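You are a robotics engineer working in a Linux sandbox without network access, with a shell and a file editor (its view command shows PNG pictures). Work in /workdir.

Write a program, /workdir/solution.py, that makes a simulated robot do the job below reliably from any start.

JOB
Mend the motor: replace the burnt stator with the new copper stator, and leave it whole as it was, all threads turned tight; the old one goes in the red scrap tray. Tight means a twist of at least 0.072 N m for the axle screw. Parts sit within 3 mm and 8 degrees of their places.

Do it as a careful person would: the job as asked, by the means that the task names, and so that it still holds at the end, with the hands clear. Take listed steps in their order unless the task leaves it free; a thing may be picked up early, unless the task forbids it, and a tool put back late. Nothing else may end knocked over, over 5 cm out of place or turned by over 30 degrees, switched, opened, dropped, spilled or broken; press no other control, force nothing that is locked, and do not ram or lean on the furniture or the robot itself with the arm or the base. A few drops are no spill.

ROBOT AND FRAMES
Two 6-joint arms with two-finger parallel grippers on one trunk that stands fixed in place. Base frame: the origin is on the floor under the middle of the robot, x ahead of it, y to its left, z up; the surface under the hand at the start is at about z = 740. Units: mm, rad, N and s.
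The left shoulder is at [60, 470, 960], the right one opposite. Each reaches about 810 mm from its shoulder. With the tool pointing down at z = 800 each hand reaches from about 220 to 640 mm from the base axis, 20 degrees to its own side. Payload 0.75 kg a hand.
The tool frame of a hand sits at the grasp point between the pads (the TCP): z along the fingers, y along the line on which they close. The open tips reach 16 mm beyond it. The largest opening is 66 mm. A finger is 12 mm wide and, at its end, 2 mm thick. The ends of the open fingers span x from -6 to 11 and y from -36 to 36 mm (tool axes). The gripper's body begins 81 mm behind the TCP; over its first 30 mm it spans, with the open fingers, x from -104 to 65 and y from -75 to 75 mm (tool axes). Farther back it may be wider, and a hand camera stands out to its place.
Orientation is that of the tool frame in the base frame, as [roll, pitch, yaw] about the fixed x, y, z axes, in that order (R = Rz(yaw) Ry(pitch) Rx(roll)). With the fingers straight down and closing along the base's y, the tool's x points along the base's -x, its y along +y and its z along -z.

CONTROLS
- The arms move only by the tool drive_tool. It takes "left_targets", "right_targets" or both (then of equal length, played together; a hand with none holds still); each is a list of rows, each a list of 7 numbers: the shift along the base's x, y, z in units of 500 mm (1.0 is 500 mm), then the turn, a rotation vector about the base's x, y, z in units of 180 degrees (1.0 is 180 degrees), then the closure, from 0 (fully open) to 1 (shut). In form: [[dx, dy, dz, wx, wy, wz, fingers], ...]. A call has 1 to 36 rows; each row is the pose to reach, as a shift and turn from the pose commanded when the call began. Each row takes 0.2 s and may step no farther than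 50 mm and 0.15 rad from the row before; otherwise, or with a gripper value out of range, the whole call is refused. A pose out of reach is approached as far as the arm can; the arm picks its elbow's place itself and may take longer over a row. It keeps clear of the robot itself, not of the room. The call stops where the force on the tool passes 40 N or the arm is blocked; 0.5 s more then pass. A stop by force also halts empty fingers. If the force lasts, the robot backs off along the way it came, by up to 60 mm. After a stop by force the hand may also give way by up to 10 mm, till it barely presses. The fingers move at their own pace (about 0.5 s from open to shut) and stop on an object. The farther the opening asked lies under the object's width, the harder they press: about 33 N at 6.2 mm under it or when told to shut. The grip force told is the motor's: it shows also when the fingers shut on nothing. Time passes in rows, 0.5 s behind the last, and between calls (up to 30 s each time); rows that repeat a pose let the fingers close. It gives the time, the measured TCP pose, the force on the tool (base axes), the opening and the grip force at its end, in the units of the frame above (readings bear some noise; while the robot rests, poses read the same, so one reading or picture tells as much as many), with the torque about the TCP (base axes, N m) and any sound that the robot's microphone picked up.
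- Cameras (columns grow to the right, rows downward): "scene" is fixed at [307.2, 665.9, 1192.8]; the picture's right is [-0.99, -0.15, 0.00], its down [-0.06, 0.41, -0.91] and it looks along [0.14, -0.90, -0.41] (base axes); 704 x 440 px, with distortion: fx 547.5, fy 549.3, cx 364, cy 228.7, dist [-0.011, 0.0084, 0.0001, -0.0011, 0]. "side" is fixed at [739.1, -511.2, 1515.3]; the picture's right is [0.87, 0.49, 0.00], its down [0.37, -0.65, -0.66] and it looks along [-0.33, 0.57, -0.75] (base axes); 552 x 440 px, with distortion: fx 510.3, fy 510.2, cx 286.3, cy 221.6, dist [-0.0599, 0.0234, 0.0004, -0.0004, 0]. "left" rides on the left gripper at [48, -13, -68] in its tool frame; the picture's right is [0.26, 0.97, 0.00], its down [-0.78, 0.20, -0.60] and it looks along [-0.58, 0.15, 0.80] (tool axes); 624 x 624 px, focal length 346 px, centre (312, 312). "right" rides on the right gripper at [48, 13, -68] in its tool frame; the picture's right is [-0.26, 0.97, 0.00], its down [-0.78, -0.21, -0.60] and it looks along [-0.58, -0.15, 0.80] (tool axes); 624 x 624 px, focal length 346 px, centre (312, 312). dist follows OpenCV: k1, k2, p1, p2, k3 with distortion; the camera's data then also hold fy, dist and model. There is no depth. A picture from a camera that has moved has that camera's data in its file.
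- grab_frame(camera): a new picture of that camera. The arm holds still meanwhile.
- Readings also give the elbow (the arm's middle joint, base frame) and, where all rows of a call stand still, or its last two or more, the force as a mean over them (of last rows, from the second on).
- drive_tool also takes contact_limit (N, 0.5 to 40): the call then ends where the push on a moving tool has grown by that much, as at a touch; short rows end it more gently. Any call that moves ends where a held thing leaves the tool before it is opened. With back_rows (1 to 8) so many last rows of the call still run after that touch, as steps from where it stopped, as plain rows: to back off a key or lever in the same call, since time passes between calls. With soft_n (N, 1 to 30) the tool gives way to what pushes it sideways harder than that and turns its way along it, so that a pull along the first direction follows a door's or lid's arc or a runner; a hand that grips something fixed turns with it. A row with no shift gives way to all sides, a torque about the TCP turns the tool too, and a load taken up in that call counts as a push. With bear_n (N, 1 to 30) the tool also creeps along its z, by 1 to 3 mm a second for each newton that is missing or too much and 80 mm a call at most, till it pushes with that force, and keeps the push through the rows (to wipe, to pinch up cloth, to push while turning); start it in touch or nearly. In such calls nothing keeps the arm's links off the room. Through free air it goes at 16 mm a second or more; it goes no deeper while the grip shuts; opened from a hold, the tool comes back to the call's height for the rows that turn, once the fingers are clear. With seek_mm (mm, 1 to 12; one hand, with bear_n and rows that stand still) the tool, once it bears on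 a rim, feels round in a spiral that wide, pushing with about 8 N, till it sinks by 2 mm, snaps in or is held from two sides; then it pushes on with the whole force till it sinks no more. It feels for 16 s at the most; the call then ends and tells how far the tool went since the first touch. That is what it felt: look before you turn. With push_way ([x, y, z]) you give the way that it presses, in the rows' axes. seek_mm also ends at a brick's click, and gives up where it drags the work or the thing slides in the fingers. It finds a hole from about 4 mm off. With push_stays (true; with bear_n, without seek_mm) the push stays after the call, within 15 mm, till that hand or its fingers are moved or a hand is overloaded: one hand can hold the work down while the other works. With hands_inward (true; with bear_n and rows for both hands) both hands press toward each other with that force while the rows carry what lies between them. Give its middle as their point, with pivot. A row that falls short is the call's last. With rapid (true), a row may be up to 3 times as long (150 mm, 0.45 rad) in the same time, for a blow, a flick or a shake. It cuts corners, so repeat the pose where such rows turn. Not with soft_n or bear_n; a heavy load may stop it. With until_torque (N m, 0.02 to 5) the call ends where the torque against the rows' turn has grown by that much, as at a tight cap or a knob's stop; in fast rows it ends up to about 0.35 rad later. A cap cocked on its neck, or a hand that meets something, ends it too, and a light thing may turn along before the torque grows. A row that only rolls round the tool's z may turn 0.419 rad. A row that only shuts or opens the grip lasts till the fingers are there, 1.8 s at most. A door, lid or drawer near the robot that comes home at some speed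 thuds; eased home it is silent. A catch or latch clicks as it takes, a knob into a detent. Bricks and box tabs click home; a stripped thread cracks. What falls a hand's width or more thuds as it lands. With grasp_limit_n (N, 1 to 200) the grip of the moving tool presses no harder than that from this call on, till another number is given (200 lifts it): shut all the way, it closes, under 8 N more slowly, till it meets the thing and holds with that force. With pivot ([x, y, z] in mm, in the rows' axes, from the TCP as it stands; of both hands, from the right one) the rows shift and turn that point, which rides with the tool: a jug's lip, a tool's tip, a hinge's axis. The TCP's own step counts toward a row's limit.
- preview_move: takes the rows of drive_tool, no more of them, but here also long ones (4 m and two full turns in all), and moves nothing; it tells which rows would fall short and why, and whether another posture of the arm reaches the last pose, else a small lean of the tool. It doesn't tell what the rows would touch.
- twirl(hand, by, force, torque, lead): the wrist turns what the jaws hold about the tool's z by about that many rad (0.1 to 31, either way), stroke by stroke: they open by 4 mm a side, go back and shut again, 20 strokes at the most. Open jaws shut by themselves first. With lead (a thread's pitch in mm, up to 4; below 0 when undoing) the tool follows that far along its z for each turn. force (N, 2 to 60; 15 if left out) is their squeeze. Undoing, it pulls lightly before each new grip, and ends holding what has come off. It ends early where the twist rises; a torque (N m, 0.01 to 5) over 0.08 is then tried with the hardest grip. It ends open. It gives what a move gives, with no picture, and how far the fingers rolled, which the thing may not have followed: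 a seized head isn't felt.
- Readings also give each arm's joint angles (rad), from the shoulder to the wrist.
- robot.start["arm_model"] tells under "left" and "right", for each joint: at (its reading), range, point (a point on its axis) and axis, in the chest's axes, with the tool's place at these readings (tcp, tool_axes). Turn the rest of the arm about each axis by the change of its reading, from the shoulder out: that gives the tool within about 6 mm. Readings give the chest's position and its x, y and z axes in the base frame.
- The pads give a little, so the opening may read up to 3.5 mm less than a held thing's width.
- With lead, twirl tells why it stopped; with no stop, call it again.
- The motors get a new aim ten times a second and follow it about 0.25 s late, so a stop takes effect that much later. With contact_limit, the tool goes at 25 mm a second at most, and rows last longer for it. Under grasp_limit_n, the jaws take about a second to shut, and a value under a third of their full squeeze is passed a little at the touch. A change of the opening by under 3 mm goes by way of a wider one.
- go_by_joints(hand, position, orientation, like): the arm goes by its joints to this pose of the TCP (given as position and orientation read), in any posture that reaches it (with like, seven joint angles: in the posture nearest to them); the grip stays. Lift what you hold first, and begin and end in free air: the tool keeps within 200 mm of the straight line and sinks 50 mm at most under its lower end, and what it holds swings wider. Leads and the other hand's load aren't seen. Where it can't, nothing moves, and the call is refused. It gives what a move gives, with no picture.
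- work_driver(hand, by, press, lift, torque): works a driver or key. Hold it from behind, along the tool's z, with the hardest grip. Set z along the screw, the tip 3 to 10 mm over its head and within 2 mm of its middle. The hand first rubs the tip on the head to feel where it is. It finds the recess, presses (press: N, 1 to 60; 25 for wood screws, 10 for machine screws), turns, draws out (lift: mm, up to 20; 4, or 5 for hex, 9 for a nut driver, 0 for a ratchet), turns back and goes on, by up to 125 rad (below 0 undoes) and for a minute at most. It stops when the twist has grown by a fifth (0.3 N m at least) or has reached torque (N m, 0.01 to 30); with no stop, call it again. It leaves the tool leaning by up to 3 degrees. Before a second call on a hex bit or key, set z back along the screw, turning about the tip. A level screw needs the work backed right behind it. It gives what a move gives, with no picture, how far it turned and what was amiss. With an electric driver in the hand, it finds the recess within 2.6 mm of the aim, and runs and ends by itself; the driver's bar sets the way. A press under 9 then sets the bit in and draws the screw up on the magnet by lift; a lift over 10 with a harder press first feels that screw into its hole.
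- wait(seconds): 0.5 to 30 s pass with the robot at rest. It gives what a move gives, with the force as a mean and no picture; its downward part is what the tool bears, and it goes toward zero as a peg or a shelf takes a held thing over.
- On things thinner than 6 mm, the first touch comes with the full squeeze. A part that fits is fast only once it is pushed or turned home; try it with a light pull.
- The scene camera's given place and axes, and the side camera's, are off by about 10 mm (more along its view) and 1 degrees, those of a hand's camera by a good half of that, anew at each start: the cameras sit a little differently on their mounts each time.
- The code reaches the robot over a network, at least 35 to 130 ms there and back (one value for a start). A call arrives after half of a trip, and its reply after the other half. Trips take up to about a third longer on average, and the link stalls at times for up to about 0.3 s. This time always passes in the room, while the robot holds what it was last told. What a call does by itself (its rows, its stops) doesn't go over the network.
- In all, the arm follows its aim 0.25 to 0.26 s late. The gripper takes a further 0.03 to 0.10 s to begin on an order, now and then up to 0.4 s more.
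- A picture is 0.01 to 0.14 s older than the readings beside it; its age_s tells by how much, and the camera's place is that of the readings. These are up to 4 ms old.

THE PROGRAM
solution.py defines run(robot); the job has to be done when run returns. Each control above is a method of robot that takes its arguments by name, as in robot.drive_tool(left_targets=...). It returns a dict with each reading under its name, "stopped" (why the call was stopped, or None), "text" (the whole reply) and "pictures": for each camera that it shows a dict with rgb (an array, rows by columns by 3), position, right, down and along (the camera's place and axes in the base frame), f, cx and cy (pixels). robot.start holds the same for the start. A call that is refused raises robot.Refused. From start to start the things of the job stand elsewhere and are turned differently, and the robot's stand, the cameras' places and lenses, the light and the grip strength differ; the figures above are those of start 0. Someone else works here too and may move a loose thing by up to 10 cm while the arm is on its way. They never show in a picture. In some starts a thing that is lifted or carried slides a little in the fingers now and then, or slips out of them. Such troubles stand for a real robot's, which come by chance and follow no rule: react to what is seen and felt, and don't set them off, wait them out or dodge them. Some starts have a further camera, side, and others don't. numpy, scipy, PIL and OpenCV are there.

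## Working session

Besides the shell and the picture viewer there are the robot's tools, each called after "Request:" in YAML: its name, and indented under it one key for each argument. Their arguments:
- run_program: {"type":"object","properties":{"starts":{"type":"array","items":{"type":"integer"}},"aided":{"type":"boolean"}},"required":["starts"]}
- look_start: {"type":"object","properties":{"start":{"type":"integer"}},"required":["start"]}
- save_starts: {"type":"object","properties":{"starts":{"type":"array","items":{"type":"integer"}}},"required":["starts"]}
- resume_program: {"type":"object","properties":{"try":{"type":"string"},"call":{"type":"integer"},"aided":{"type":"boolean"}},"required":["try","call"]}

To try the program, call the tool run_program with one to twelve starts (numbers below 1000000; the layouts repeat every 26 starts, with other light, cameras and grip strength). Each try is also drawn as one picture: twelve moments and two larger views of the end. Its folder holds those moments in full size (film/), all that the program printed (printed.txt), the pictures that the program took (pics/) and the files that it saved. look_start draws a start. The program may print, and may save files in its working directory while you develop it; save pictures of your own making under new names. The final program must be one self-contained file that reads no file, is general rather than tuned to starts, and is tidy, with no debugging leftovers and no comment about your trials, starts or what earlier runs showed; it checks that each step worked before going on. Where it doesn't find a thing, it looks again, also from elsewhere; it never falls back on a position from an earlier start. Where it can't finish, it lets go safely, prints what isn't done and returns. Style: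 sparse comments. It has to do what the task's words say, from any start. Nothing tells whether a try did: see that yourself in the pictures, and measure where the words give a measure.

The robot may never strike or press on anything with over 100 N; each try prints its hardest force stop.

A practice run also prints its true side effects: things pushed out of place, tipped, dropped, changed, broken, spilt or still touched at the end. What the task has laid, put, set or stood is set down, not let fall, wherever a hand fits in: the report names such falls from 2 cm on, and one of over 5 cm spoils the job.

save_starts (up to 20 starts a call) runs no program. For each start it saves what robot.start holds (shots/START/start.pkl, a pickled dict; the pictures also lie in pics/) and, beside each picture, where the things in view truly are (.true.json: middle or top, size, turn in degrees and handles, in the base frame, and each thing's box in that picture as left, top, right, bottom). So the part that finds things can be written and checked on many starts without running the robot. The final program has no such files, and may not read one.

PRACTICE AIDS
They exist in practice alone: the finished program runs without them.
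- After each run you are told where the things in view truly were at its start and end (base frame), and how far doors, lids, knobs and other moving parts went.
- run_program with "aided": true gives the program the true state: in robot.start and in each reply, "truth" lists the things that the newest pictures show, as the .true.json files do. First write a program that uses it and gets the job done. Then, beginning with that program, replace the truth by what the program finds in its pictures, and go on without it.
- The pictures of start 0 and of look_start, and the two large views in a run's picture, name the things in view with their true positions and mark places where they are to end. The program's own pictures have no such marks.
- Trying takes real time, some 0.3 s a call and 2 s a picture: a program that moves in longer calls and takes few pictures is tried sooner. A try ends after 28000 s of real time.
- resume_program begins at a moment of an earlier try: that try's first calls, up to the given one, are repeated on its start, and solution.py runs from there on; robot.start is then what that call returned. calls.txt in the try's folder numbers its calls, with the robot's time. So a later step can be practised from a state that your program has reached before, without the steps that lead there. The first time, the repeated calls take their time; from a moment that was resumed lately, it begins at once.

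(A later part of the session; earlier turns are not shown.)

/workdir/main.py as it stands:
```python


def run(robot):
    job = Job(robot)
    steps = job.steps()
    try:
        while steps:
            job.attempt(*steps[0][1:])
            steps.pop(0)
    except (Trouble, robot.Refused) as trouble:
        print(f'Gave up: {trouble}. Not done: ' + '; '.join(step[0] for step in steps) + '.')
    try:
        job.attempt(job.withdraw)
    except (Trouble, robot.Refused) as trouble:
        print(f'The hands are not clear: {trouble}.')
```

```bash
cd /workdir && wc -l src/*.py dbg.py main.py && cat b.sh && cat src/a_geom.py src/b_edges.py
```

```text
  115 src/a_geom.py
  272 src/b_edges.py
  244 src/c_arm.py
  245 src/d_things.py
   91 src/e_bench.py
  282 src/f_hands.py
  270 src/g_job.py
  107 dbg.py
   15 main.py
 1641 total
#!/bin/bash
# b.sh [python lines appended to the debug build]; b.sh final -> the plain program
cd /workdir
if [ "$1" = final ]; then cat src/*.py main.py > solution.py; else cat src/*.py dbg.py > solution.py; [ -f "$1" ] && cat "$1" >> solution.py || echo "$1" >> solution.py; fi
python3 -m py_compile solution.py; python3 -m pyflakes solution.py 2>/dev/null
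"""Replace the burnt stator of the lift motor: strip the axle, swap the stator, rebuild, tighten."""
import copy

import cv2
import numpy as np
from scipy.ndimage import gaussian_filter1d
from scipy.spatial.transform import Rotation

UP = np.array([0., 0., 1.])
DOWN = np.diag([-1., 1., -1.])
JOINTS = [0, 1, 3, 4, 5, 6]


class Trouble(Exception):
    pass


def vec(*v):
    return np.array(v, float)


def norm(v):
    return float(np.linalg.norm(v))


def unit(v):
    return v / (np.linalg.norm(v, axis=-1, keepdims=True) + 1e-12)


def rot(v):
    return Rotation.from_rotvec(v).as_matrix()


def rotvec(R):
    return Rotation.from_matrix(R).as_rotvec()


def spin(angle):
    return rot([0, 0, angle])


def orthonormal(R):
    u, _, v = np.linalg.svd(R)
    return u @ v


def between(a, b):
    """The least turn that takes direction a to b."""
    axis = np.cross(a, b)
    return unit(axis) * np.arctan2(norm(axis), a @ b)


def tilt(R):
    return float(np.arccos(np.clip(abs(R[2, 2]), 0, 1)))


def levelled(R):
    return rot(between(R[:, 2], UP * np.sign(R[2, 2]))) @ R


def azimuth(v):
    return float(np.arctan2(v[1], v[0]))


def wrap(a, period=2 * np.pi):
    return (a + period / 2) % period - period / 2


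def facing(yaw, lean=0.):
    """Tool axes with the fingers down, the camera looking toward yaw and the tips swung that way by lean."""
    return spin(yaw) @ rot([0, -lean, 0]) @ DOWN


class Chain:
    def __init__(self, model, chest):
        self.at = np.array(model['at'])[JOINTS]
        self.limits = np.array(model['range'])[JOINTS]
        self.points = np.array(model['point'])[JOINTS] + chest
        self.axes = unit(np.array(model['axis'])[JOINTS])
        self.tcp = np.array(model['tcp']) + chest
        self.R = orthonormal(np.array(model['tool_axes']).T)
        self.shoulder = self.points[1]
        upper, self.forearm = self.points[2] - self.shoulder, norm(self.points[4] - self.points[2])
        self.span = norm(upper) + self.forearm
        self.hand = norm(self.tcp - self.points[4])
        lowest = rot(self.axes[1] * (self.limits[1, 1] - self.at[1])) @ upper
        self.lowest_elbow = norm(lowest[:2]), lowest[2]

    def forward(self, q):
        R, t, axes, points = np.eye(3), np.zeros(3), [], []
        turns = Rotation.from_rotvec(self.axes * (q - self.at)[:, None]).as_matrix()
        for axis, point, Q in zip(self.axes, self.points, turns):
            axes.append(R @ axis)
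            points.append(R @ point + t)
            t = t + R @ (point - Q @ point)
            R = R @ Q
        p = R @ self.tcp + t
        return p, R @ self.R, np.vstack([np.cross(axes, p - np.array(points)).T, np.transpose(axes)])

    def inverse(self, p, R, q):
        q = np.array(q, float)
        for _ in range(40):
            p0, R0, J = self.forward(q)
            step = np.linalg.lstsq(J, np.r_[p - p0, rotvec(R @ R0.T)], rcond=None)[0]
            q += step / max(1, np.abs(step).max() / .3)
            q[2] = max(q[2], .3)
            if np.abs(step).max() < 1e-6:
                break
        return q

    def slack(self, p, R):
        """How much farther the wrist could go from the shoulder at this tool pose."""
        wrist, (elbow_r, elbow_z) = p - self.hand * R[..., 2] - self.shoulder, self.lowest_elbow
        r, z = np.linalg.norm(wrist[..., :2], axis=-1), wrist[..., 2]
        return np.where(z * elbow_r > r * elbow_z, self.span - np.hypot(r, z), self.forearm - np.hypot(r - elbow_r, z - elbow_z))


# Hue and its spread, then ranges of saturation and value, once the table's colour has been brought to TEAL.
TEAL = vec(90, 143, 143)
COLOURS = {'table': (180, 13, (.24, .52), (45, 400)), 'blue': (211, 16, (.6, 1), (35, 400)),
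           'red': (357, 13, (.45, 1), (30, 400)), 'copper': (24, 14, (.35, 1), (60, 400)),
           'yellow': (48, 12, (.5, 1), (70, 400)), 'dark': (0, 180, (0, .6), (0, 58)),
           'black': (0, 180, (0, 1), (-1, 36))}


def disc(radius):
    return cv2.getStructuringElement(cv2.MORPH_ELLIPSE, (2 * radius + 1,) * 2)


def white_balance(picture):
    rgb = np.asarray(picture['rgb'])[..., :3].astype(np.float32)
    h, s, v = cv2.split(cv2.cvtColor(rgb, cv2.COLOR_RGB2HSV))
    table = (np.abs(h - 180) < 28) & (s > .2) & (s < .6) & (v > 50)
    return TEAL / np.median(rgb[table], 0) if table.mean() > .05 else np.ones(3)


def sample(image, p):
    p = np.asarray(p, np.float32)
    flat = p.reshape(-1, p.shape[-2], 2)
    out = cv2.remap(image, flat[..., 0], flat[..., 1], cv2.INTER_LINEAR, borderMode=cv2.BORDER_REPLICATE)
    return out.reshape(p.shape[:-1] + image.shape[2:])


class Shot:
    """A picture with the place (t) and axes (R) of its camera; covered marks what the hand hides."""

    def __init__(self, picture, R=None, t=None, balance=1.):
        self.image = (np.asarray(picture['rgb'])[..., :3] * balance).astype(np.float32)
        self.f = vec(picture['f'], picture.get('fy', picture['f']))
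        self.c = vec(picture['cx'], picture['cy']) - .5
        self.R = orthonormal(np.stack([picture[k] for k in ('right', 'down', 'along')], 1)) if R is None else R
        self.t = np.array(picture['position'], float) if t is None else t
        self.covered = np.zeros(self.image.shape[:2], np.uint8)
        self.cache = {}

    def redrawn(self, image):
        shot = copy.copy(self)
        shot.image, shot.cache = image, {}
        return shot

    def greyness(self):
        """The picture as bare metal shows in it: light and even, whatever the shading."""
        if 'greyness' not in self.cache:
            self.cache['greyness'] = np.dstack([255 * self.image.min(2) / (self.image.max(2) + 20), .2 * self.image.mean(2)])
        return self.redrawn(self.cache['greyness'])

    def project(self, P):
        X = (P - self.t) @ self.R
        return X[..., :2] / np.maximum(X[..., 2:], 1) * self.f + self.c

    def ray(self, p):
        u = (np.asarray(p, float) - self.c) / self.f
        return np.concatenate([u, np.ones_like(u[..., :1])], -1) @ self.R.T

    def drop(self, p, z):
        d = self.ray(p)
        return self.t + d * ((z - self.t[2]) / np.minimum(d[..., 2:], -1e-3))

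    def sees(self, p, margin=5):
        h, w = self.covered.shape
        i = np.clip(np.rint(p), 0, [w - 1, h - 1]).astype(int)
        return (p > margin).all(-1) & (p < [w - margin, h - margin]).all(-1) & (self.covered[i[..., 1], i[..., 0]] == 0)

    def coloured(self, name):
        if 'hsv' not in self.cache:
            self.cache['hsv'] = cv2.split(cv2.cvtColor(cv2.GaussianBlur(self.image, (0, 0), .8), cv2.COLOR_RGB2HSV))
        if name not in self.cache:
            (h, s, v), (hue, spread, saturation, value) = self.cache['hsv'], COLOURS[name]
            mask = (np.abs(wrap(h - hue, 360)) <= spread) & (s >= saturation[0]) & (s <= saturation[1])
            self.cache[name] = (mask & (v > value[0]) & (v < value[1]) & (self.covered == 0)).astype(np.float32)
        return self.cache[name]

    def share(self, name, P, unseen=0.):
        """How many of the points in view have this colour, as a share."""
        p = self.project(P)
        seen = self.sees(p)
        return float(sample(self.coloured(name), p)[seen].mean()) if seen.sum() > len(p) / 4 else unseen

    def blobs(self, name, z, join=3):
        """Patches of a colour, as places on the plane at z with their areas in square mm."""
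        mask = cv2.morphologyEx(self.coloured(name), cv2.MORPH_CLOSE, disc(join)).astype(np.uint8)
        for contour in cv2.findContours(mask, cv2.RETR_EXTERNAL, cv2.CHAIN_APPROX_NONE)[0]:
            if len(contour) > 16 and (unit(self.ray(contour[:, 0]))[:, 2] < -.35).all():
                hull = self.drop(cv2.convexHull(contour)[:, 0], z)[:, :2].astype(np.float32)
                m = cv2.moments(hull)
                if m['m00'] > 20:
                    yield vec(m['m10'] / m['m00'], m['m01'] / m['m00'], z), m['m00'], hull

    def across(self, P, T):
        """Image points and outward normals of edge points P that run anticlockwise along T."""
        p = self.project(P)
        d = unit(self.project(P + .01 * T) - p)
        return p, np.stack([-d[..., 1], d[..., 0]], -1)

    def slopes(self):
        if 'slopes' not in self.cache:
            g = cv2.GaussianBlur(np.sqrt(self.image + 8), (0, 0), 1.3)
            self.cache['slopes'] = [cv2.Sobel(g, cv2.CV_32F, a, 1 - a, scale=.125) for a in (1, 0)]
        return self.cache['slopes']

    def contrast(self, p, n):
        gx, gy = self.slopes()
        return np.linalg.norm(sample(gx, p) * n[..., :1] + sample(gy, p) * n[..., 1:], axis=-1)

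    def edges(self, p, n, reach):
        """Offset along n and strength of the sharpest edge near each p."""
        s = np.arange(-reach - 3, reach + 3.01, .5)
        profile = sample(self.image, p[:, None] + s[:, None] * n[:, None])
        d = 2 * np.linalg.norm(gaussian_filter1d(profile, 1.6, axis=1, order=1), axis=2)
        peak = (d[:, 6:-6] >= d[:, 5:-7]) & (d[:, 6:-6] >= d[:, 7:-5])
        rank = np.where(peak, np.sqrt(d[:, 6:-6]) / (1 + .5 * (s[6:-6] / reach) ** 2), 0)
        i, k = np.arange(len(p)), rank.argmax(1) + 6
        bend = np.minimum(d[i, k - 1] - 2 * d[i, k] + d[i, k + 1], -1e-6)
        return s[k] + np.clip(.25 * (d[i, k - 1] - d[i, k + 1]) / bend, -.5, .5), d[i, k] * peak.any(1)


class Fit:
    def __init__(self, R, t, share, count, information):
        self.R, self.t, self.share, self.count, self.information = R, t, share, count, information


def fit_outline(shot, outline, R, t, prior, reaches=(4, 2.5, 1.5, 1.5), centre=None):
    """Pose (R, t) that lays outline(camera place in the thing's frame) on the picture's edges.

    prior holds the standard deviations of shift and turn about centre (the first guess if left out)."""
    R0, t0 = (R, t) if centre is None else centre
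    stiff = np.diag(1 / np.asarray(prior, float) ** 2) if np.ndim(prior) == 1 else prior
    share, count, information = 0., 0, np.zeros((6, 6))
    for reach in reaches:
        P, T = outline((shot.t - t) @ R)
        p, n = shot.across(P @ R.T + t, T @ R.T)
        seen = shot.sees(p)
        if seen.sum() < 8:
            return Fit(R, t, 0., 0, np.zeros((6, 6)))
        P, p, n = P[seen], p[seen], n[seen]
        offset, strength = shot.edges(p, n, reach)
        goal, found = p + offset[:, None] * n, strength > 2
        for scale in (reach / 2, reach / 3, reach / 4, reach / 4):
            W = P @ R.T + t
            X = (W - shot.t) @ shot.R
            e = ((X[:, :2] / X[:, 2:] * shot.f + shot.c - goal) * n).sum(1)
            m = n * shot.f / X[:, 2:]
            g = np.c_[m, -(m * X[:, :2]).sum(1) / X[:, 2]] @ shot.R.T
            A = np.c_[g, np.cross(W - t, g)]
            weight = found / (1 + (e / scale) ** 2) ** 1.5 * min(1, 25 / len(e)) / scale ** 2
            information = A.T @ (A * weight[:, None])
            x = -np.linalg.solve(information + stiff, A.T @ (weight * e) + stiff @ np.r_[t - t0, rotvec(R @ R0.T)])
            R, t = rot(x[3:]) @ R, t + x[:3]
        good = found & (np.abs(e) < .9)
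        share, count = good.mean(), int(good.sum())
    return Fit(R, t, share, count, information)


def best_shift(shot, outline, R, t, shifts):
    """Of the given shifts of a thing, the one that shows most contrast along its outline."""
    P, T = outline((shot.t - t) @ R)
    every = max(1, len(P) // 90)
    p, n = shot.across((P[::every] @ R.T + t)[None] + shifts[:, None], (T[::every] @ R.T)[None])
    seen = shot.sees(p)
    score = (np.tanh(shot.contrast(p, n) / .5) * seen).sum(1) / (seen.sum(1) + .15 * p.shape[1])
    return t + shifts[score.argmax()], score.max()


def grid(half, step):
    axes = [np.arange(-np.floor(h / step), np.floor(h / step) + .5) * step for h in half]
    return np.stack(np.meshgrid(*axes, indexing='ij'), -1).reshape(-1, len(half))


def ring(radius, z, count=72):
    a = np.linspace(0, 2 * np.pi, count, endpoint=False)
    return np.c_[radius * np.cos(a), radius * np.sin(a), z + 0 * a], np.c_[-np.sin(a), np.cos(a), 0 * a]


def frame(a, b, z, count=30):
    corners = np.array([[a, -b, z], [a, b, z], [-a, b, z], [-a, -b, z]])
    sides = np.roll(corners, -1, 0) - corners
    P = corners[:, None] + np.linspace(.04, .96, count)[:, None] * sides[:, None]
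    return P.reshape(-1, 3), np.repeat(unit(sides), count, 0)


def segment(a, b, count=3):
    a, b = vec(*a), vec(*b)
    return np.linspace(a, b, count), np.tile(unit(b - a), (count, 1))


def around(P, count):
    return np.vstack([np.asarray(P, float) @ spin(2 * np.pi * i / count).T for i in range(count)])


def repeated(edge, count):
    return around(edge[0], count), around(edge[1], count)


def turned_away(edge, eye):
    """Edge points whose side wall the eye can't see, so that they lie on the silhouette."""
    P, T = edge
    return (np.cross(T, UP) * (eye - P)).sum(1) < 0


def behind(P, eye, radius, low, high, axis=(0, 0)):
    """Points that an upright cylinder hides from an eye above them."""
    start = np.maximum(low, P[:, 2])
    slant = (eye - P)[:, :2] / np.maximum(eye[2] - P[:, 2:], 1)
    a = P[:, :2] - axis + slant * (start - P[:, 2])[:, None]
    d = slant * (high - start)[:, None]
    s = np.clip(-(a * d).sum(1) / ((d * d).sum(1) + 1e-9), 0, 1)
    return (start < high) & (np.linalg.norm(a + s[:, None] * d, axis=1) < radius)


def only(edge, keep):
    return edge[0][keep], edge[1][keep]


def far_side(edge, eye):
    return only(edge, turned_away(edge, eye))


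def near_side(edge, eye):
    return only(edge, ~turned_away(edge, eye))


def unhidden(edge, eye, *cylinder):
    return only(edge, ~behind(edge[0], eye, *cylinder))


def joined(*edges):
    return np.vstack([e[0] for e in edges]), np.vstack([e[1] for e in edges])


# The three straight edges of a fingertip, in tool axes from its pad's plane.
FINGER = np.array([[[10.5, 7.36, 4.], [8.1, 2.01, 16.15]],
                   [[8.1, 0., 16.15], [-1.6, -.13, 15.84]],
                   [[-1.6, -.13, 15.84], [-5.9, 1.08, 4.05]]])
TIP = 16.


def finger_outline(width):
    edges = []
    for side in (-1, 1):
        for (a, b), s in zip(FINGER, (np.linspace(-.8, .9, 24), np.linspace(.15, .85, 8), np.linspace(.1, 1.8, 24))):
            P = (a + s[:, None] * (b - a) + [0, width / 2, 0]) * [1, side, 1]
            edges.append((P, np.tile(unit(b - a) * [side, 1, side], (len(s), 1))))
    return joined(*edges)


def find_mount(picture, R, t, width):
    """Place of a hand camera in its tool frame, from the outline of the dark fingers."""
    shot, outline = Shot(picture, R, t), finger_outline(width)
    light = cv2.GaussianBlur(np.log(shot.image.max(2) + 10), (0, 0), 2)
    shifts = (grid((13, 13, 18), 1.5) * [1, 1, 1.5]) @ R.T
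    p, n = shot.across(outline[0][None, ::2] + shifts[:, None], outline[1][None, ::2])
    score = np.clip(sample(light, p + 5 * n) - sample(light, p - 5 * n), -1, 1).mean(1)
    fit = fit_outline(shot, lambda eye: outline, np.eye(3), shifts[score.argmax()], [30] * 3 + [.03] * 3, (7, 4, 2, 1.5, 1.5))
    return fit.R.T @ R, fit.R.T @ (t - fit.t), fit.share


def cover(shot, P):
    hull = cv2.convexHull(np.rint(shot.project(P)).astype(np.int32))
    cv2.fillConvexPoly(shot.covered, hull, 1)
    cv2.polylines(shot.covered, [hull], True, 1, 9)


def cover_fingers(shot, p, R, width):
    a, b, c = FINGER
    corners = np.array([a[1], b[0], b[1], c[0] + 5.2 * (c[1] - c[0]), a[1] + 5.2 * (a[0] - a[1]), [24, 30, -44]])
    for side in (-1, 1):
        cover(shot, ((corners + [0, width / 2, 0]) * [1, side, 1]) @ R.T + p)
```

```bash
cd /workdir && cat src/c_arm.py src/d_things.py
```

```text
# Per joint, rad: half the play that friction leaves about the command, and the sag under the arm's weight.
PLAY = vec(2.5, 14, 6, 4, 5, 4) / 1000
SAG = vec(0, -22, -7, 0, 1, 0) / 1000
RUN_UP = vec(6, 12, 10, 12, 12, 12) / 1000
OPEN = 66.
ROLL = 2.9


class Stuck(Trouble):
    pass


class Lost(Trouble):
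    def __init__(self, thing, how='is not where it was'):
        super().__init__(f'the {thing.name} {how}')
        self.thing = thing


class Arm:
    """One arm. Poses count from the top of the motor's plate, under the axle (the site), and are true ones:
    the readings are corrected by the joint offsets that the pictures reveal."""

    def __init__(self, robot, hand, state):
        self.robot, self.hand, self.state = robot, hand, state
        self.side = 1 if hand == 'left' else -1
        self.chain = Chain(robot.start['arm_model'][hand], np.array(robot.start['chest position']))
        self.site = np.eye(3), vec(0, 0, 750)
        self.offsets, self.sag, self.landings, self.heading = np.zeros(6), SAG, 0, np.zeros(6)
        self.aim, self.in_step, self.closure = self.q, False, 0.
        self.load = self.held = None
        self.views = []
        picture = robot.start['pictures'][hand]
        given, (p, R) = Shot(picture), self.read_pose()
        self.given_mount = self.mount = R.T @ given.R, R.T @ (given.t - p)
        self.balance = white_balance(picture)
        self.mount_known = False
        self.measure_mount(picture)

    def reading(self, name):
        return self.state[f'{self.hand}_{name}']

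    def read_pose(self):
        return np.array(self.reading('position'), float), Rotation.from_euler('xyz', self.reading('orientation')).as_matrix()

    def to_site(self, p, R=np.eye(3)):
        return (p - self.site[1]) @ self.site[0], self.site[0].T @ R

    def from_site(self, p, R):
        return p @ self.site[0].T + self.site[1], self.site[0] @ R

    def place(self, q):
        return self.to_site(*self.chain.forward(q + self.offsets)[:2])

    @property
    def q(self):
        return self.chain.inverse(*self.read_pose(), np.array(self.reading('joint angles'))[JOINTS])

    @property
    def pose(self):
        return self.place(self.q)

    @property
    def p(self):
        return self.pose[0]

    @property
    def R(self):
        return self.pose[1]

    @property
    def width(self):
        return self.reading('gripper_width')

    def slack(self, p, R):
        return self.chain.slack(*self.from_site(p, R))

    def outward(self, p):
        """The yaw that looks from the shoulder toward p."""
        return azimuth(p - self.to_site(self.chain.shoulder)[0])

    def within_reach(self, p, R):
        """p, drawn toward the shoulder if it is too far off."""
        p, back = np.array(p, float), spin(self.outward(p))[:, 0] * 3
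        for _ in range(200):
            if self.slack(p, R) > 5:
                break
            p -= back
        return p

    def joints_for(self, p, R, near=None):
        return self.chain.inverse(*self.from_site(p, R), (self.q if near is None else near) + self.offsets) - self.offsets

    def note(self, reply):
        self.state.update({k: v for k, v in reply.items() if k.startswith(('left_', 'right_'))})
        return reply

    def jump(self, q):
        """Go by the joints, which also makes the commanded pose known exactly."""
        aim = q + self.sag
        p, R, _ = self.chain.forward(aim)
        try:
            reply = self.note(self.robot.go_by_joints(hand=self.hand, position=p.tolist(), like=np.insert(aim, 2, 0).tolist(),
                                                      orientation=Rotation.from_matrix(R).as_euler('xyz').tolist()))
        except self.robot.Refused:
            return
        self.in_step = not reply['stopped']
        self.aim = aim if self.in_step else self.q + self.sag

    def play(self, aims, closures=None, **options):
        """Send joint aims as rows of drive_tool; a step that is too long for a row is split."""
        closures = [self.closure] * len(aims) if closures is None else closures
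        steps, last = [], self.aim
        for aim, closure in zip(aims, closures):
            (p0, R0, _), (p1, R1, _) = self.chain.forward(last), self.chain.forward(aim)
            if self.in_step and np.abs(aim - last)[:5].max() < 1e-9:
                parts = int(abs(aim[5] - last[5]) / .415) + 1
            else:
                parts = int(max(norm(p1 - p0) / 44, norm(rotvec(R1 @ R0.T)) / .14, np.abs(aim - last).max() / .3)) + 1
            steps += [(last + (aim - last) * i / parts, closure) for i in range(1, parts + 1)]
            last = aim
        while steps:
            (p0, R0, _), rows = self.chain.forward(self.aim), []
            for aim, closure in steps[:36]:
                p, R, _ = self.chain.forward(aim)
                rows.append([*((p - p0) / 500).tolist(), *(rotvec(R @ R0.T) / np.pi).tolist(), float(closure)])
            reply = self.note(self.robot.drive_tool(**{self.hand + '_targets': rows}, **options))
            self.aim, self.closure, steps = aim, closure, steps[36:]
            if reply['stopped'] or 'bear_n' in options:
                self.aim, self.in_step, steps = self.q + self.sag, False, []
            if self.load and self.width < self.load.width - 8:
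                raise Lost(self.let_go(), 'slipped out of the fingers')
        return not reply['stopped']

    def follow(self, poses):
        qs = [self.q]
        for p, R in poses:
            qs.append(self.joints_for(p, R, qs[-1]))
        return qs

    def line(self, p, R, step):
        """Joint angles along the straight line to a pose, both ends included."""
        p0, R0 = self.pose
        turn = rotvec(R @ R0.T)
        count = int(max(norm(p - p0) / step, norm(turn) / .13)) + 1
        return self.follow((p0 + s * (p - p0), rot(s * turn) @ R0) for s in np.arange(1, count + 1) / count)

    def lead(self, qs):
        """Aims that take the joints through these angles in spite of sag and friction."""
        aims = []
        for before, q in zip(qs, qs[1:]):
            self.heading = np.where(np.abs(q - before) > 4e-4, np.sign(q - before), self.heading)
            aims.append(q + self.sag + self.heading * PLAY)
        return aims

    def learn(self, q):
        """The sag is a running mean of the misses since the arm came here."""
        self.landings += 1
        self.sag = self.sag + np.clip(q - self.q, -.025, .025) / min(self.landings + .7, 5)

    def move(self, p, R, step=40., **options):
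        return self.play(self.lead(self.line(p, R, step)), **options)

    def land(self, p, R, side=.5, height=1., tries=6, rise=12 * UP, worst=30.):
        """Come down on a pose till it is met; friction repeats only when each joint arrives the same way."""
        goal = self.joints_for(p, R)
        back = self.joints_for(p + rise, R, goal) - goal
        back = np.where(np.abs(back) > RUN_UP / 2, np.sign(back), 1) * np.maximum(np.abs(back), RUN_UP)
        for _ in range(tries):
            free = self.play(self.lead(self.line(p + rise, R, 25)[:-1] + [goal + back * s for s in (1, 1, .6, .25, 0)]))
            miss = self.p - p
            if not free or miss[2] > worst:
                return False
            self.learn(goal)
            if norm(miss[:2]) < side and abs(miss[2]) < height:
                break
        return norm(miss[:2]) < 2 * side and abs(miss[2]) < 2 * height

    def grip(self, width):
        return self.play([self.aim], [float(np.clip(1 - width / OPEN, 0, 1))])

    def roll(self, angle, **options):
        return self.play([np.r_[self.aim[:5], angle]], **options)

    def relax(self):
        """Take off whatever push the command still holds."""
        self.heading = np.zeros(6)
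        self.play([self.q + self.sag])

    def hold(self, part):
        p, R = self.pose
        self.load, self.held = part, (R.T @ part.R, (part.t - p) @ R)

    def carry_along(self):
        p, R = self.pose
        self.load.R, self.load.t = R @ self.held[0], p + R @ self.held[1]

    def let_go(self):
        self.carry_along()
        part, self.load = self.load, None
        return part

    def measure_mount(self, picture):
        R, t, share = find_mount(picture, *self.given_mount, self.width)
        if share > .85:
            self.mount, self.mount_known = (R, t), True

    def look(self):
        picture = self.robot.grab_frame(camera=self.hand)['pictures'][self.hand]
        if not self.mount_known and self.width > OPEN - 3:
            self.measure_mount(picture)
        shot = Shot(picture, balance=self.balance)
        shot.q = self.q
        self.place_camera(shot)
        cover_fingers(shot, *self.pose, self.width)
        return shot

    def place_camera(self, shot):
        p, R = self.place(shot.q)
        shot.R, shot.t = R @ self.mount[0], p + R @ self.mount[1]

    def shift_site(self, by):
        self.site = self.site[0], self.site[1] + self.site[0] @ by

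    def calibrate(self, shot, fit):
        """Work out the joint offsets and the site anew, with one more view of the motor."""
        p, R = self.place(shot.q)
        noise = np.diag(vec(.4, .4, .5, .002, .002, .003) ** 2)
        weight = np.linalg.inv(np.linalg.inv(fit.information + np.diag(vec(1, 1, 1, 100, 100, 100) * 1e-3)) + noise)
        axes = np.kron(np.eye(2), self.site[0])
        self.views.append((shot.q, R.T @ fit.R, R.T @ (fit.t - p), axes @ weight @ axes.T))
        for _ in range(3):
            H = np.diag(np.r_[[1 / .04 ** 2] * 6, 1e-6, 1e-6, 1 / 3 ** 2, 1e-3])
            b = H @ np.r_[self.offsets, 0, 0, self.site[1][2] - 750, 0]
            for q, R_seen, t_seen, weight in self.views:
                p, R, J = self.chain.forward(q + self.offsets)
                e = np.r_[p + R @ t_seen - self.site[1], rotvec(R @ R_seen @ self.site[0].T)]
                A = np.c_[J, -np.eye(6)[:, [0, 1, 2, 5]]]
                A[:3, :6] += np.cross(J[3:].T, R @ t_seen).T
                H, b = H + A.T @ weight @ A, b + A.T @ weight @ e
            x = -np.linalg.solve(H, b)
            self.offsets = self.offsets + x[:6]
            self.site = spin(x[9]) @ self.site[0], self.site[1] + x[6:9]


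# Sizes of the motor, from the top of its plate.
TABLE = -10.
PLATE = (45.1, 60.1)
FLANGE = (24.5, 25.)
AXLE = 61.
SCREW = 71.3
DRIVER = 152.


def base_outline(eye):
    return joined(unhidden(frame(*PLATE, -1.2), eye, 26.5, 18, 60), near_side(ring(FLANGE[0], 23.2), eye))


def motor_outline(eye):
    return unhidden(joined(base_outline(eye), far_side(ring(24.45, 57.7), eye)), eye, 10, 58, SCREW)


def spot_motor(shot, yaws):
    """The best fit of the whole motor to any blue patch of the bell's size that has the table around it."""
    best = None
    for top, area, _ in shot.blobs('blue', 56):
        if 900 < area < 3600 and shot.share('table', top * [1, 1, 0] + ring(105, TABLE)[0]) > .4:
            guesses = [(*best_shift(shot, motor_outline, spin(yaw), top * [1, 1, 0], grid((12, 12, 0), 2)), yaw) for yaw in yaws]
            for t, _, yaw in sorted(guesses, key=lambda g: -g[1])[:3]:
                fit = fit_outline(shot.greyness(), motor_outline, spin(yaw), t, [20, 20, 20, .1, .1, .1], (10, 7, 5, 3, 2, 1.5, 1.5))
                if fit.share > .6 and fit.count > (best.count if best else 100):
                    best = fit
    return best


def spot_driver(shot):
    """The place of a yellow cap that has a dark handle under it."""
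    for cap, area, _ in shot.blobs('yellow', DRIVER - 10):
        handle = cap - np.outer(np.arange(18, 56, 3), UP)
        if 300 < area < 1100 and shot.share('dark', handle) + shot.share('yellow', handle) > .6:
            return cap


def coverage(shot, tint, areas, R, places):
    """For each place of a thing, how much more of its first areas than of its second ones is tinted."""
    shares = []
    for P in areas:
        p = shot.project(places[:, None] + P @ R.T)
        seen = shot.sees(p)
        shares.append((sample(tint, p) * seen).sum(1) / np.maximum(seen.sum(1), .6 * len(P)))
    return shares[0] - shares[1]


class Thing:
    """Something of known shape and colour. Its frame (R, t) has its origin in the middle of its top."""
    period, vague = 0., False
    least_match, least_share = .3, .5

    def __init__(self):
        self.R, self.t = np.eye(3), None

    def prepare(self, shot, t):
        """The picture to fit edges in, and how much each of its pixels has the thing's colour."""
        return shot, cv2.GaussianBlur(shot.coloured(self.colour), (0, 0), 1.5)

    def fit(self, shot, R, t, shift, turn, axes=np.eye(3)):
        """The pose that the picture shows within about shift and turn (along these axes) of R, t; None if it isn't there."""
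        shot, tint = self.prepare(shot, t)
        areas, shift, turn = self.areas((shot.t - t) @ R), vec(*shift), vec(*turn)
        sight = rot(between(UP, unit(t - shot.t))) * [1, 1, 2.5]

        def places(middle, count, step):
            P = middle + grid((count * step,) * 3, step) @ sight.T
            return P[(np.abs((P - t) @ axes) <= shift + 1.5 * step).all(1) | (P == middle).all(1)]

        def best(turns, places):
            scores = [coverage(shot, tint, areas, Q, places) for Q in turns]
            i, k = np.unravel_index(np.argmax(scores), np.shape(scores))
            return turns[i], places[k], scores[i][k]

        spins = [R @ spin(a) for a in np.unique(np.arange(-4, 5) * self.period / 9) if abs(a) <= turn[2]]
        turns = [rot(axes @ w) @ S for w in grid(turn * [1, 1, 0], .15) if norm(w) <= turn.max() for S in spins]
        R1, t1, _ = best(spins, places(t, 5, self.step))
        for step in (self.step / 2, self.step / 3):
            R1, t1, _ = best(turns, t1 + grid((step, step, 0), step) @ sight.T)
            R1, t1, _ = best([R1], places(t1, 3, step))
        both = np.kron(np.eye(2), axes)
        prior = both @ np.diag(1 / np.r_[shift, turn[:2], turn[2] if self.period else .001] ** 2) @ both.T
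        reaches = np.maximum(self.step * shot.f[0] / norm(t - shot.t) * vec(1, .7, .5, .35, 0, 0), (3, 2.5, 2, 2, 1.5, 1.5))
        starts = [(R, t)] + [(R1, t1 + depth * (t1 - shot.t)) for depth in (0, -.03, .03)]
        fit = max((fit_outline(shot, self.outline, *start, prior, reaches, (R, t)) for start in starts), key=lambda f: f.count)
        fit.match = coverage(shot, tint, areas, fit.R, fit.t[None])[0]
        return fit if fit.match > self.least_match and fit.share > self.least_share else None


class Tray(Thing):
    name, colour = 'scrap tray', 'red'
    half, height, floor = (65., 50.), 32., TABLE + 4
    period, step = np.pi, 5.
    least_match = .6

    def outline(self, eye, grow=0.):
        a, b = np.add(self.half, grow)
        return joined(far_side(frame(a, b, 0, 16), eye), near_side(frame(a, b, -self.height, 16), eye))

    def areas(self, eye):
        return self.outline(eye, -7)[0], self.outline(eye, 7)[0]

    def places(self, inset):
        """Places on its floor that keep this far from its walls."""
        return grid((*np.subtract(self.half, 3 + inset), 0), 4) @ self.R.T + np.r_[self.t[:2], self.floor]

    def holds(self, place):
        return (np.abs((place - self.t) @ self.R)[:2] < self.half).all() and place[2] < self.t[2] + 10

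    def search(self, shot):
        for t, area, hull in shot.blobs(self.colour, TABLE + self.height / 2, 4):
            if 7000 < area < 30000:
                for quarter in (0, 90):
                    R = spin(np.radians(cv2.minAreaRect(hull)[2] + quarter))
                    fit = self.fit(shot, R, np.r_[t[:2], TABLE + self.height], (25, 25, 3), (.02, .02, .3))
                    if fit:
                        yield fit


class Part(Thing):
    """A part of the motor. Its top sits at seat; going on, it first touches entry higher. It is gripped depth below its top."""
    doubt, play = (.46, .46, 1), .8

    def __init__(self, mounted=True):
        self.R, self.t = np.eye(3), vec(0, 0, self.seat) if mounted else None
        self.home, self.inspected = (np.eye(3), np.zeros(3)), False

    def body(self):
        """Points round its top and its foot, in its own frame."""
        return np.vstack([ring(self.radius, z, 16)[0] for z in (0, -self.height)])

    @property
    def mounted(self):
        return self.t is not None and norm(self.t - [0, 0, self.seat]) < 3

    def search(self, shot):
        """Fits to all patches of the right colour and size, on the table or on something low."""
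        top = TABLE + 5 + self.height
        for t, area, _ in shot.blobs(self.colour, top - self.patch_depth, 4):
            if self.patch[0] < area < self.patch[1]:
                fit = self.fit(shot, levelled(self.R), np.r_[t[:2], top], (self.radius / 2, self.radius / 2, 7), self.doubt)
                if fit:
                    yield fit


class Stator(Part):
    radius, height, seat, entry, depth, width, opening = 20., 17., 42., 36., 7., 39.6, 56.
    play = 1.5
    period, step, patch, patch_depth = np.pi / 6, 2., (550, 2600), 2.
    sides = repeated(joined(segment((11, -1.87, -.55), (17, -3.16, -.55)), segment((17, 3.16, -.55), (11, 1.87, -.55))), 12)
    ends = repeated(segment((19, -2.5, -.6), (19, 2.5, -.6)), 12)
    windings = around([[r, y * r / 17, -1] for r in (11, 14, 17) for y in (-2, 0, 2)], 12)
    slots = around([[13, 0, -1], [17, 0, -1]] @ spin(np.pi / 12).T, 12)


class NewStator(Stator):
    name, colour = 'copper stator', 'copper'
    step = 1.5

    def prepare(self, shot, t):
        """Closing the dark lines between the wires leaves the edges of the windings."""
        size = int(np.clip(.5 * shot.f[0] / norm(t - shot.t) + .5, 1, 3))
        shot = shot.redrawn(cv2.morphologyEx(shot.image, cv2.MORPH_CLOSE, disc(size)))
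        orange = cv2.GaussianBlur(np.minimum(shot.image[..., 0] - shot.image[..., 2], 2.5 * (shot.image[..., 1] - shot.image[..., 2])), (0, 0), 1)
        return shot, np.clip(orange / 110, 0, 1)

    def outline(self, eye):
        return joined(ring(7.8, 0, 30), ring(4.33, 0, 18), self.sides, self.ends)

    def areas(self, eye):
        return self.windings, np.vstack([self.slots, ring(21.5, -1, 24)[0], ring(6.3, 0, 18)[0]])


class BurntStator(Stator):
    name, colour = 'burnt stator', 'black'
    patch_depth, least_match, doubt, vague = 6., .52, (.02, .02, .01), True

    def prepare(self, shot, t):
        return shot.redrawn(60 * np.log(shot.image + 8)), super().prepare(shot, t)[1]

    def outline(self, eye, grow=0.):
        return joined(far_side(ring(19.8 + grow, -1.5), eye), near_side(ring(19.8 + grow, -15.5), eye))

    def areas(self, eye):
        return self.windings, self.outline(eye, 3)[0]


class Bearing(Part):
    name, colour = 'bearing', 'red'
    radius, height, seat, entry, depth, width, opening = 11., 11., 53., 19., 3., 20.4, 36.
    step, patch, patch_depth = 1., (130, 420), 0.

    def outline(self, eye):
        return joined(far_side(ring(11, -.54, 40), eye), near_side(ring(11, -10.25, 40), eye),
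                      ring(8.74, -.23, 36), ring(6.2, -.23, 30), ring(4.38, 0, 20))

    def areas(self, eye):
        return ring(7.5, -.2, 30)[0], np.vstack([ring(10, 0, 20)[0], ring(5, 0, 20)[0]])


class Bell(Part):
    """The rotor bell; the washer and the loose screw ride on it."""
    name, colour = 'rotor bell', 'blue'
    radius, height, seat, entry, depth, width, opening = 24.3, 32., 58., 16., 12., 48.2, OPEN
    period, step, patch, patch_depth = np.pi / 3, 2., (1000, 3600), 2.
    holes = repeated((ring(4.6, 0, 12)[0] + [0, 14.8, 0], ring(4.6, 0, 12)[1]), 6)

    def in_view(self, edge, eye):
        return unhidden(unhidden(edge, eye, 10, 0, 9), eye, 6, 9, 19)

    def outline(self, eye):
        return joined(self.in_view(joined(far_side(ring(24, 0), eye), near_side(self.holes, eye)), eye),
                      near_side(ring(24.2, -9.2, 48), eye), near_side(ring(24.2, -32.2, 48), eye))

    def areas(self, eye):
        face = np.vstack([ring(21.8, 0, 36)[0], around([[12, 0, 0], [15, 0, 0], [18, 0, 0]], 6)])
        holes = around([[0, 12.5, 0], [0, 17, 0], [2.3, 14.8, 0], [-2.3, 14.8, 0]], 6)
        return (self.in_view((face, face), eye)[0],
                np.vstack([self.in_view((holes, holes), eye)[0], far_side(ring(26.5, 0, 36), eye)[0], ring(6, 9, 8)[0]]))


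class Screw(Thing):
    """The head of the axle screw, grey on the brass washer."""
    name, step, least_share = 'screw', .5, .35

    def prepare(self, shot, t):
        return shot.greyness(), np.clip((shot.greyness().image[..., 0] - 90) / 75, 0, 1)

    def outline(self, eye, grow=0.):
        return joined(far_side(ring(4.45 + grow, -.8, 32), eye), near_side(ring(4.62 + grow, -3.2, 32), eye))

    def areas(self, eye):
        return np.vstack([self.outline(eye, -grow)[0] for grow in (.6, 1.5)]), self.outline(eye, .8)[0]

    def recess(self, shot):
        """The head's top as seen from straight above, at 10 px a mm."""
        P = (grid((3, 3, 0), .1) + self.t).reshape(61, 61, 3)
        return sample(cv2.GaussianBlur(shot.image.mean(2), (0, 0), .8), shot.project(P))


def likeness(a, b):
    return float(cv2.matchTemplate(a, b[10:-10, 10:-10], cv2.TM_CCOEFF_NORMED).max())
```

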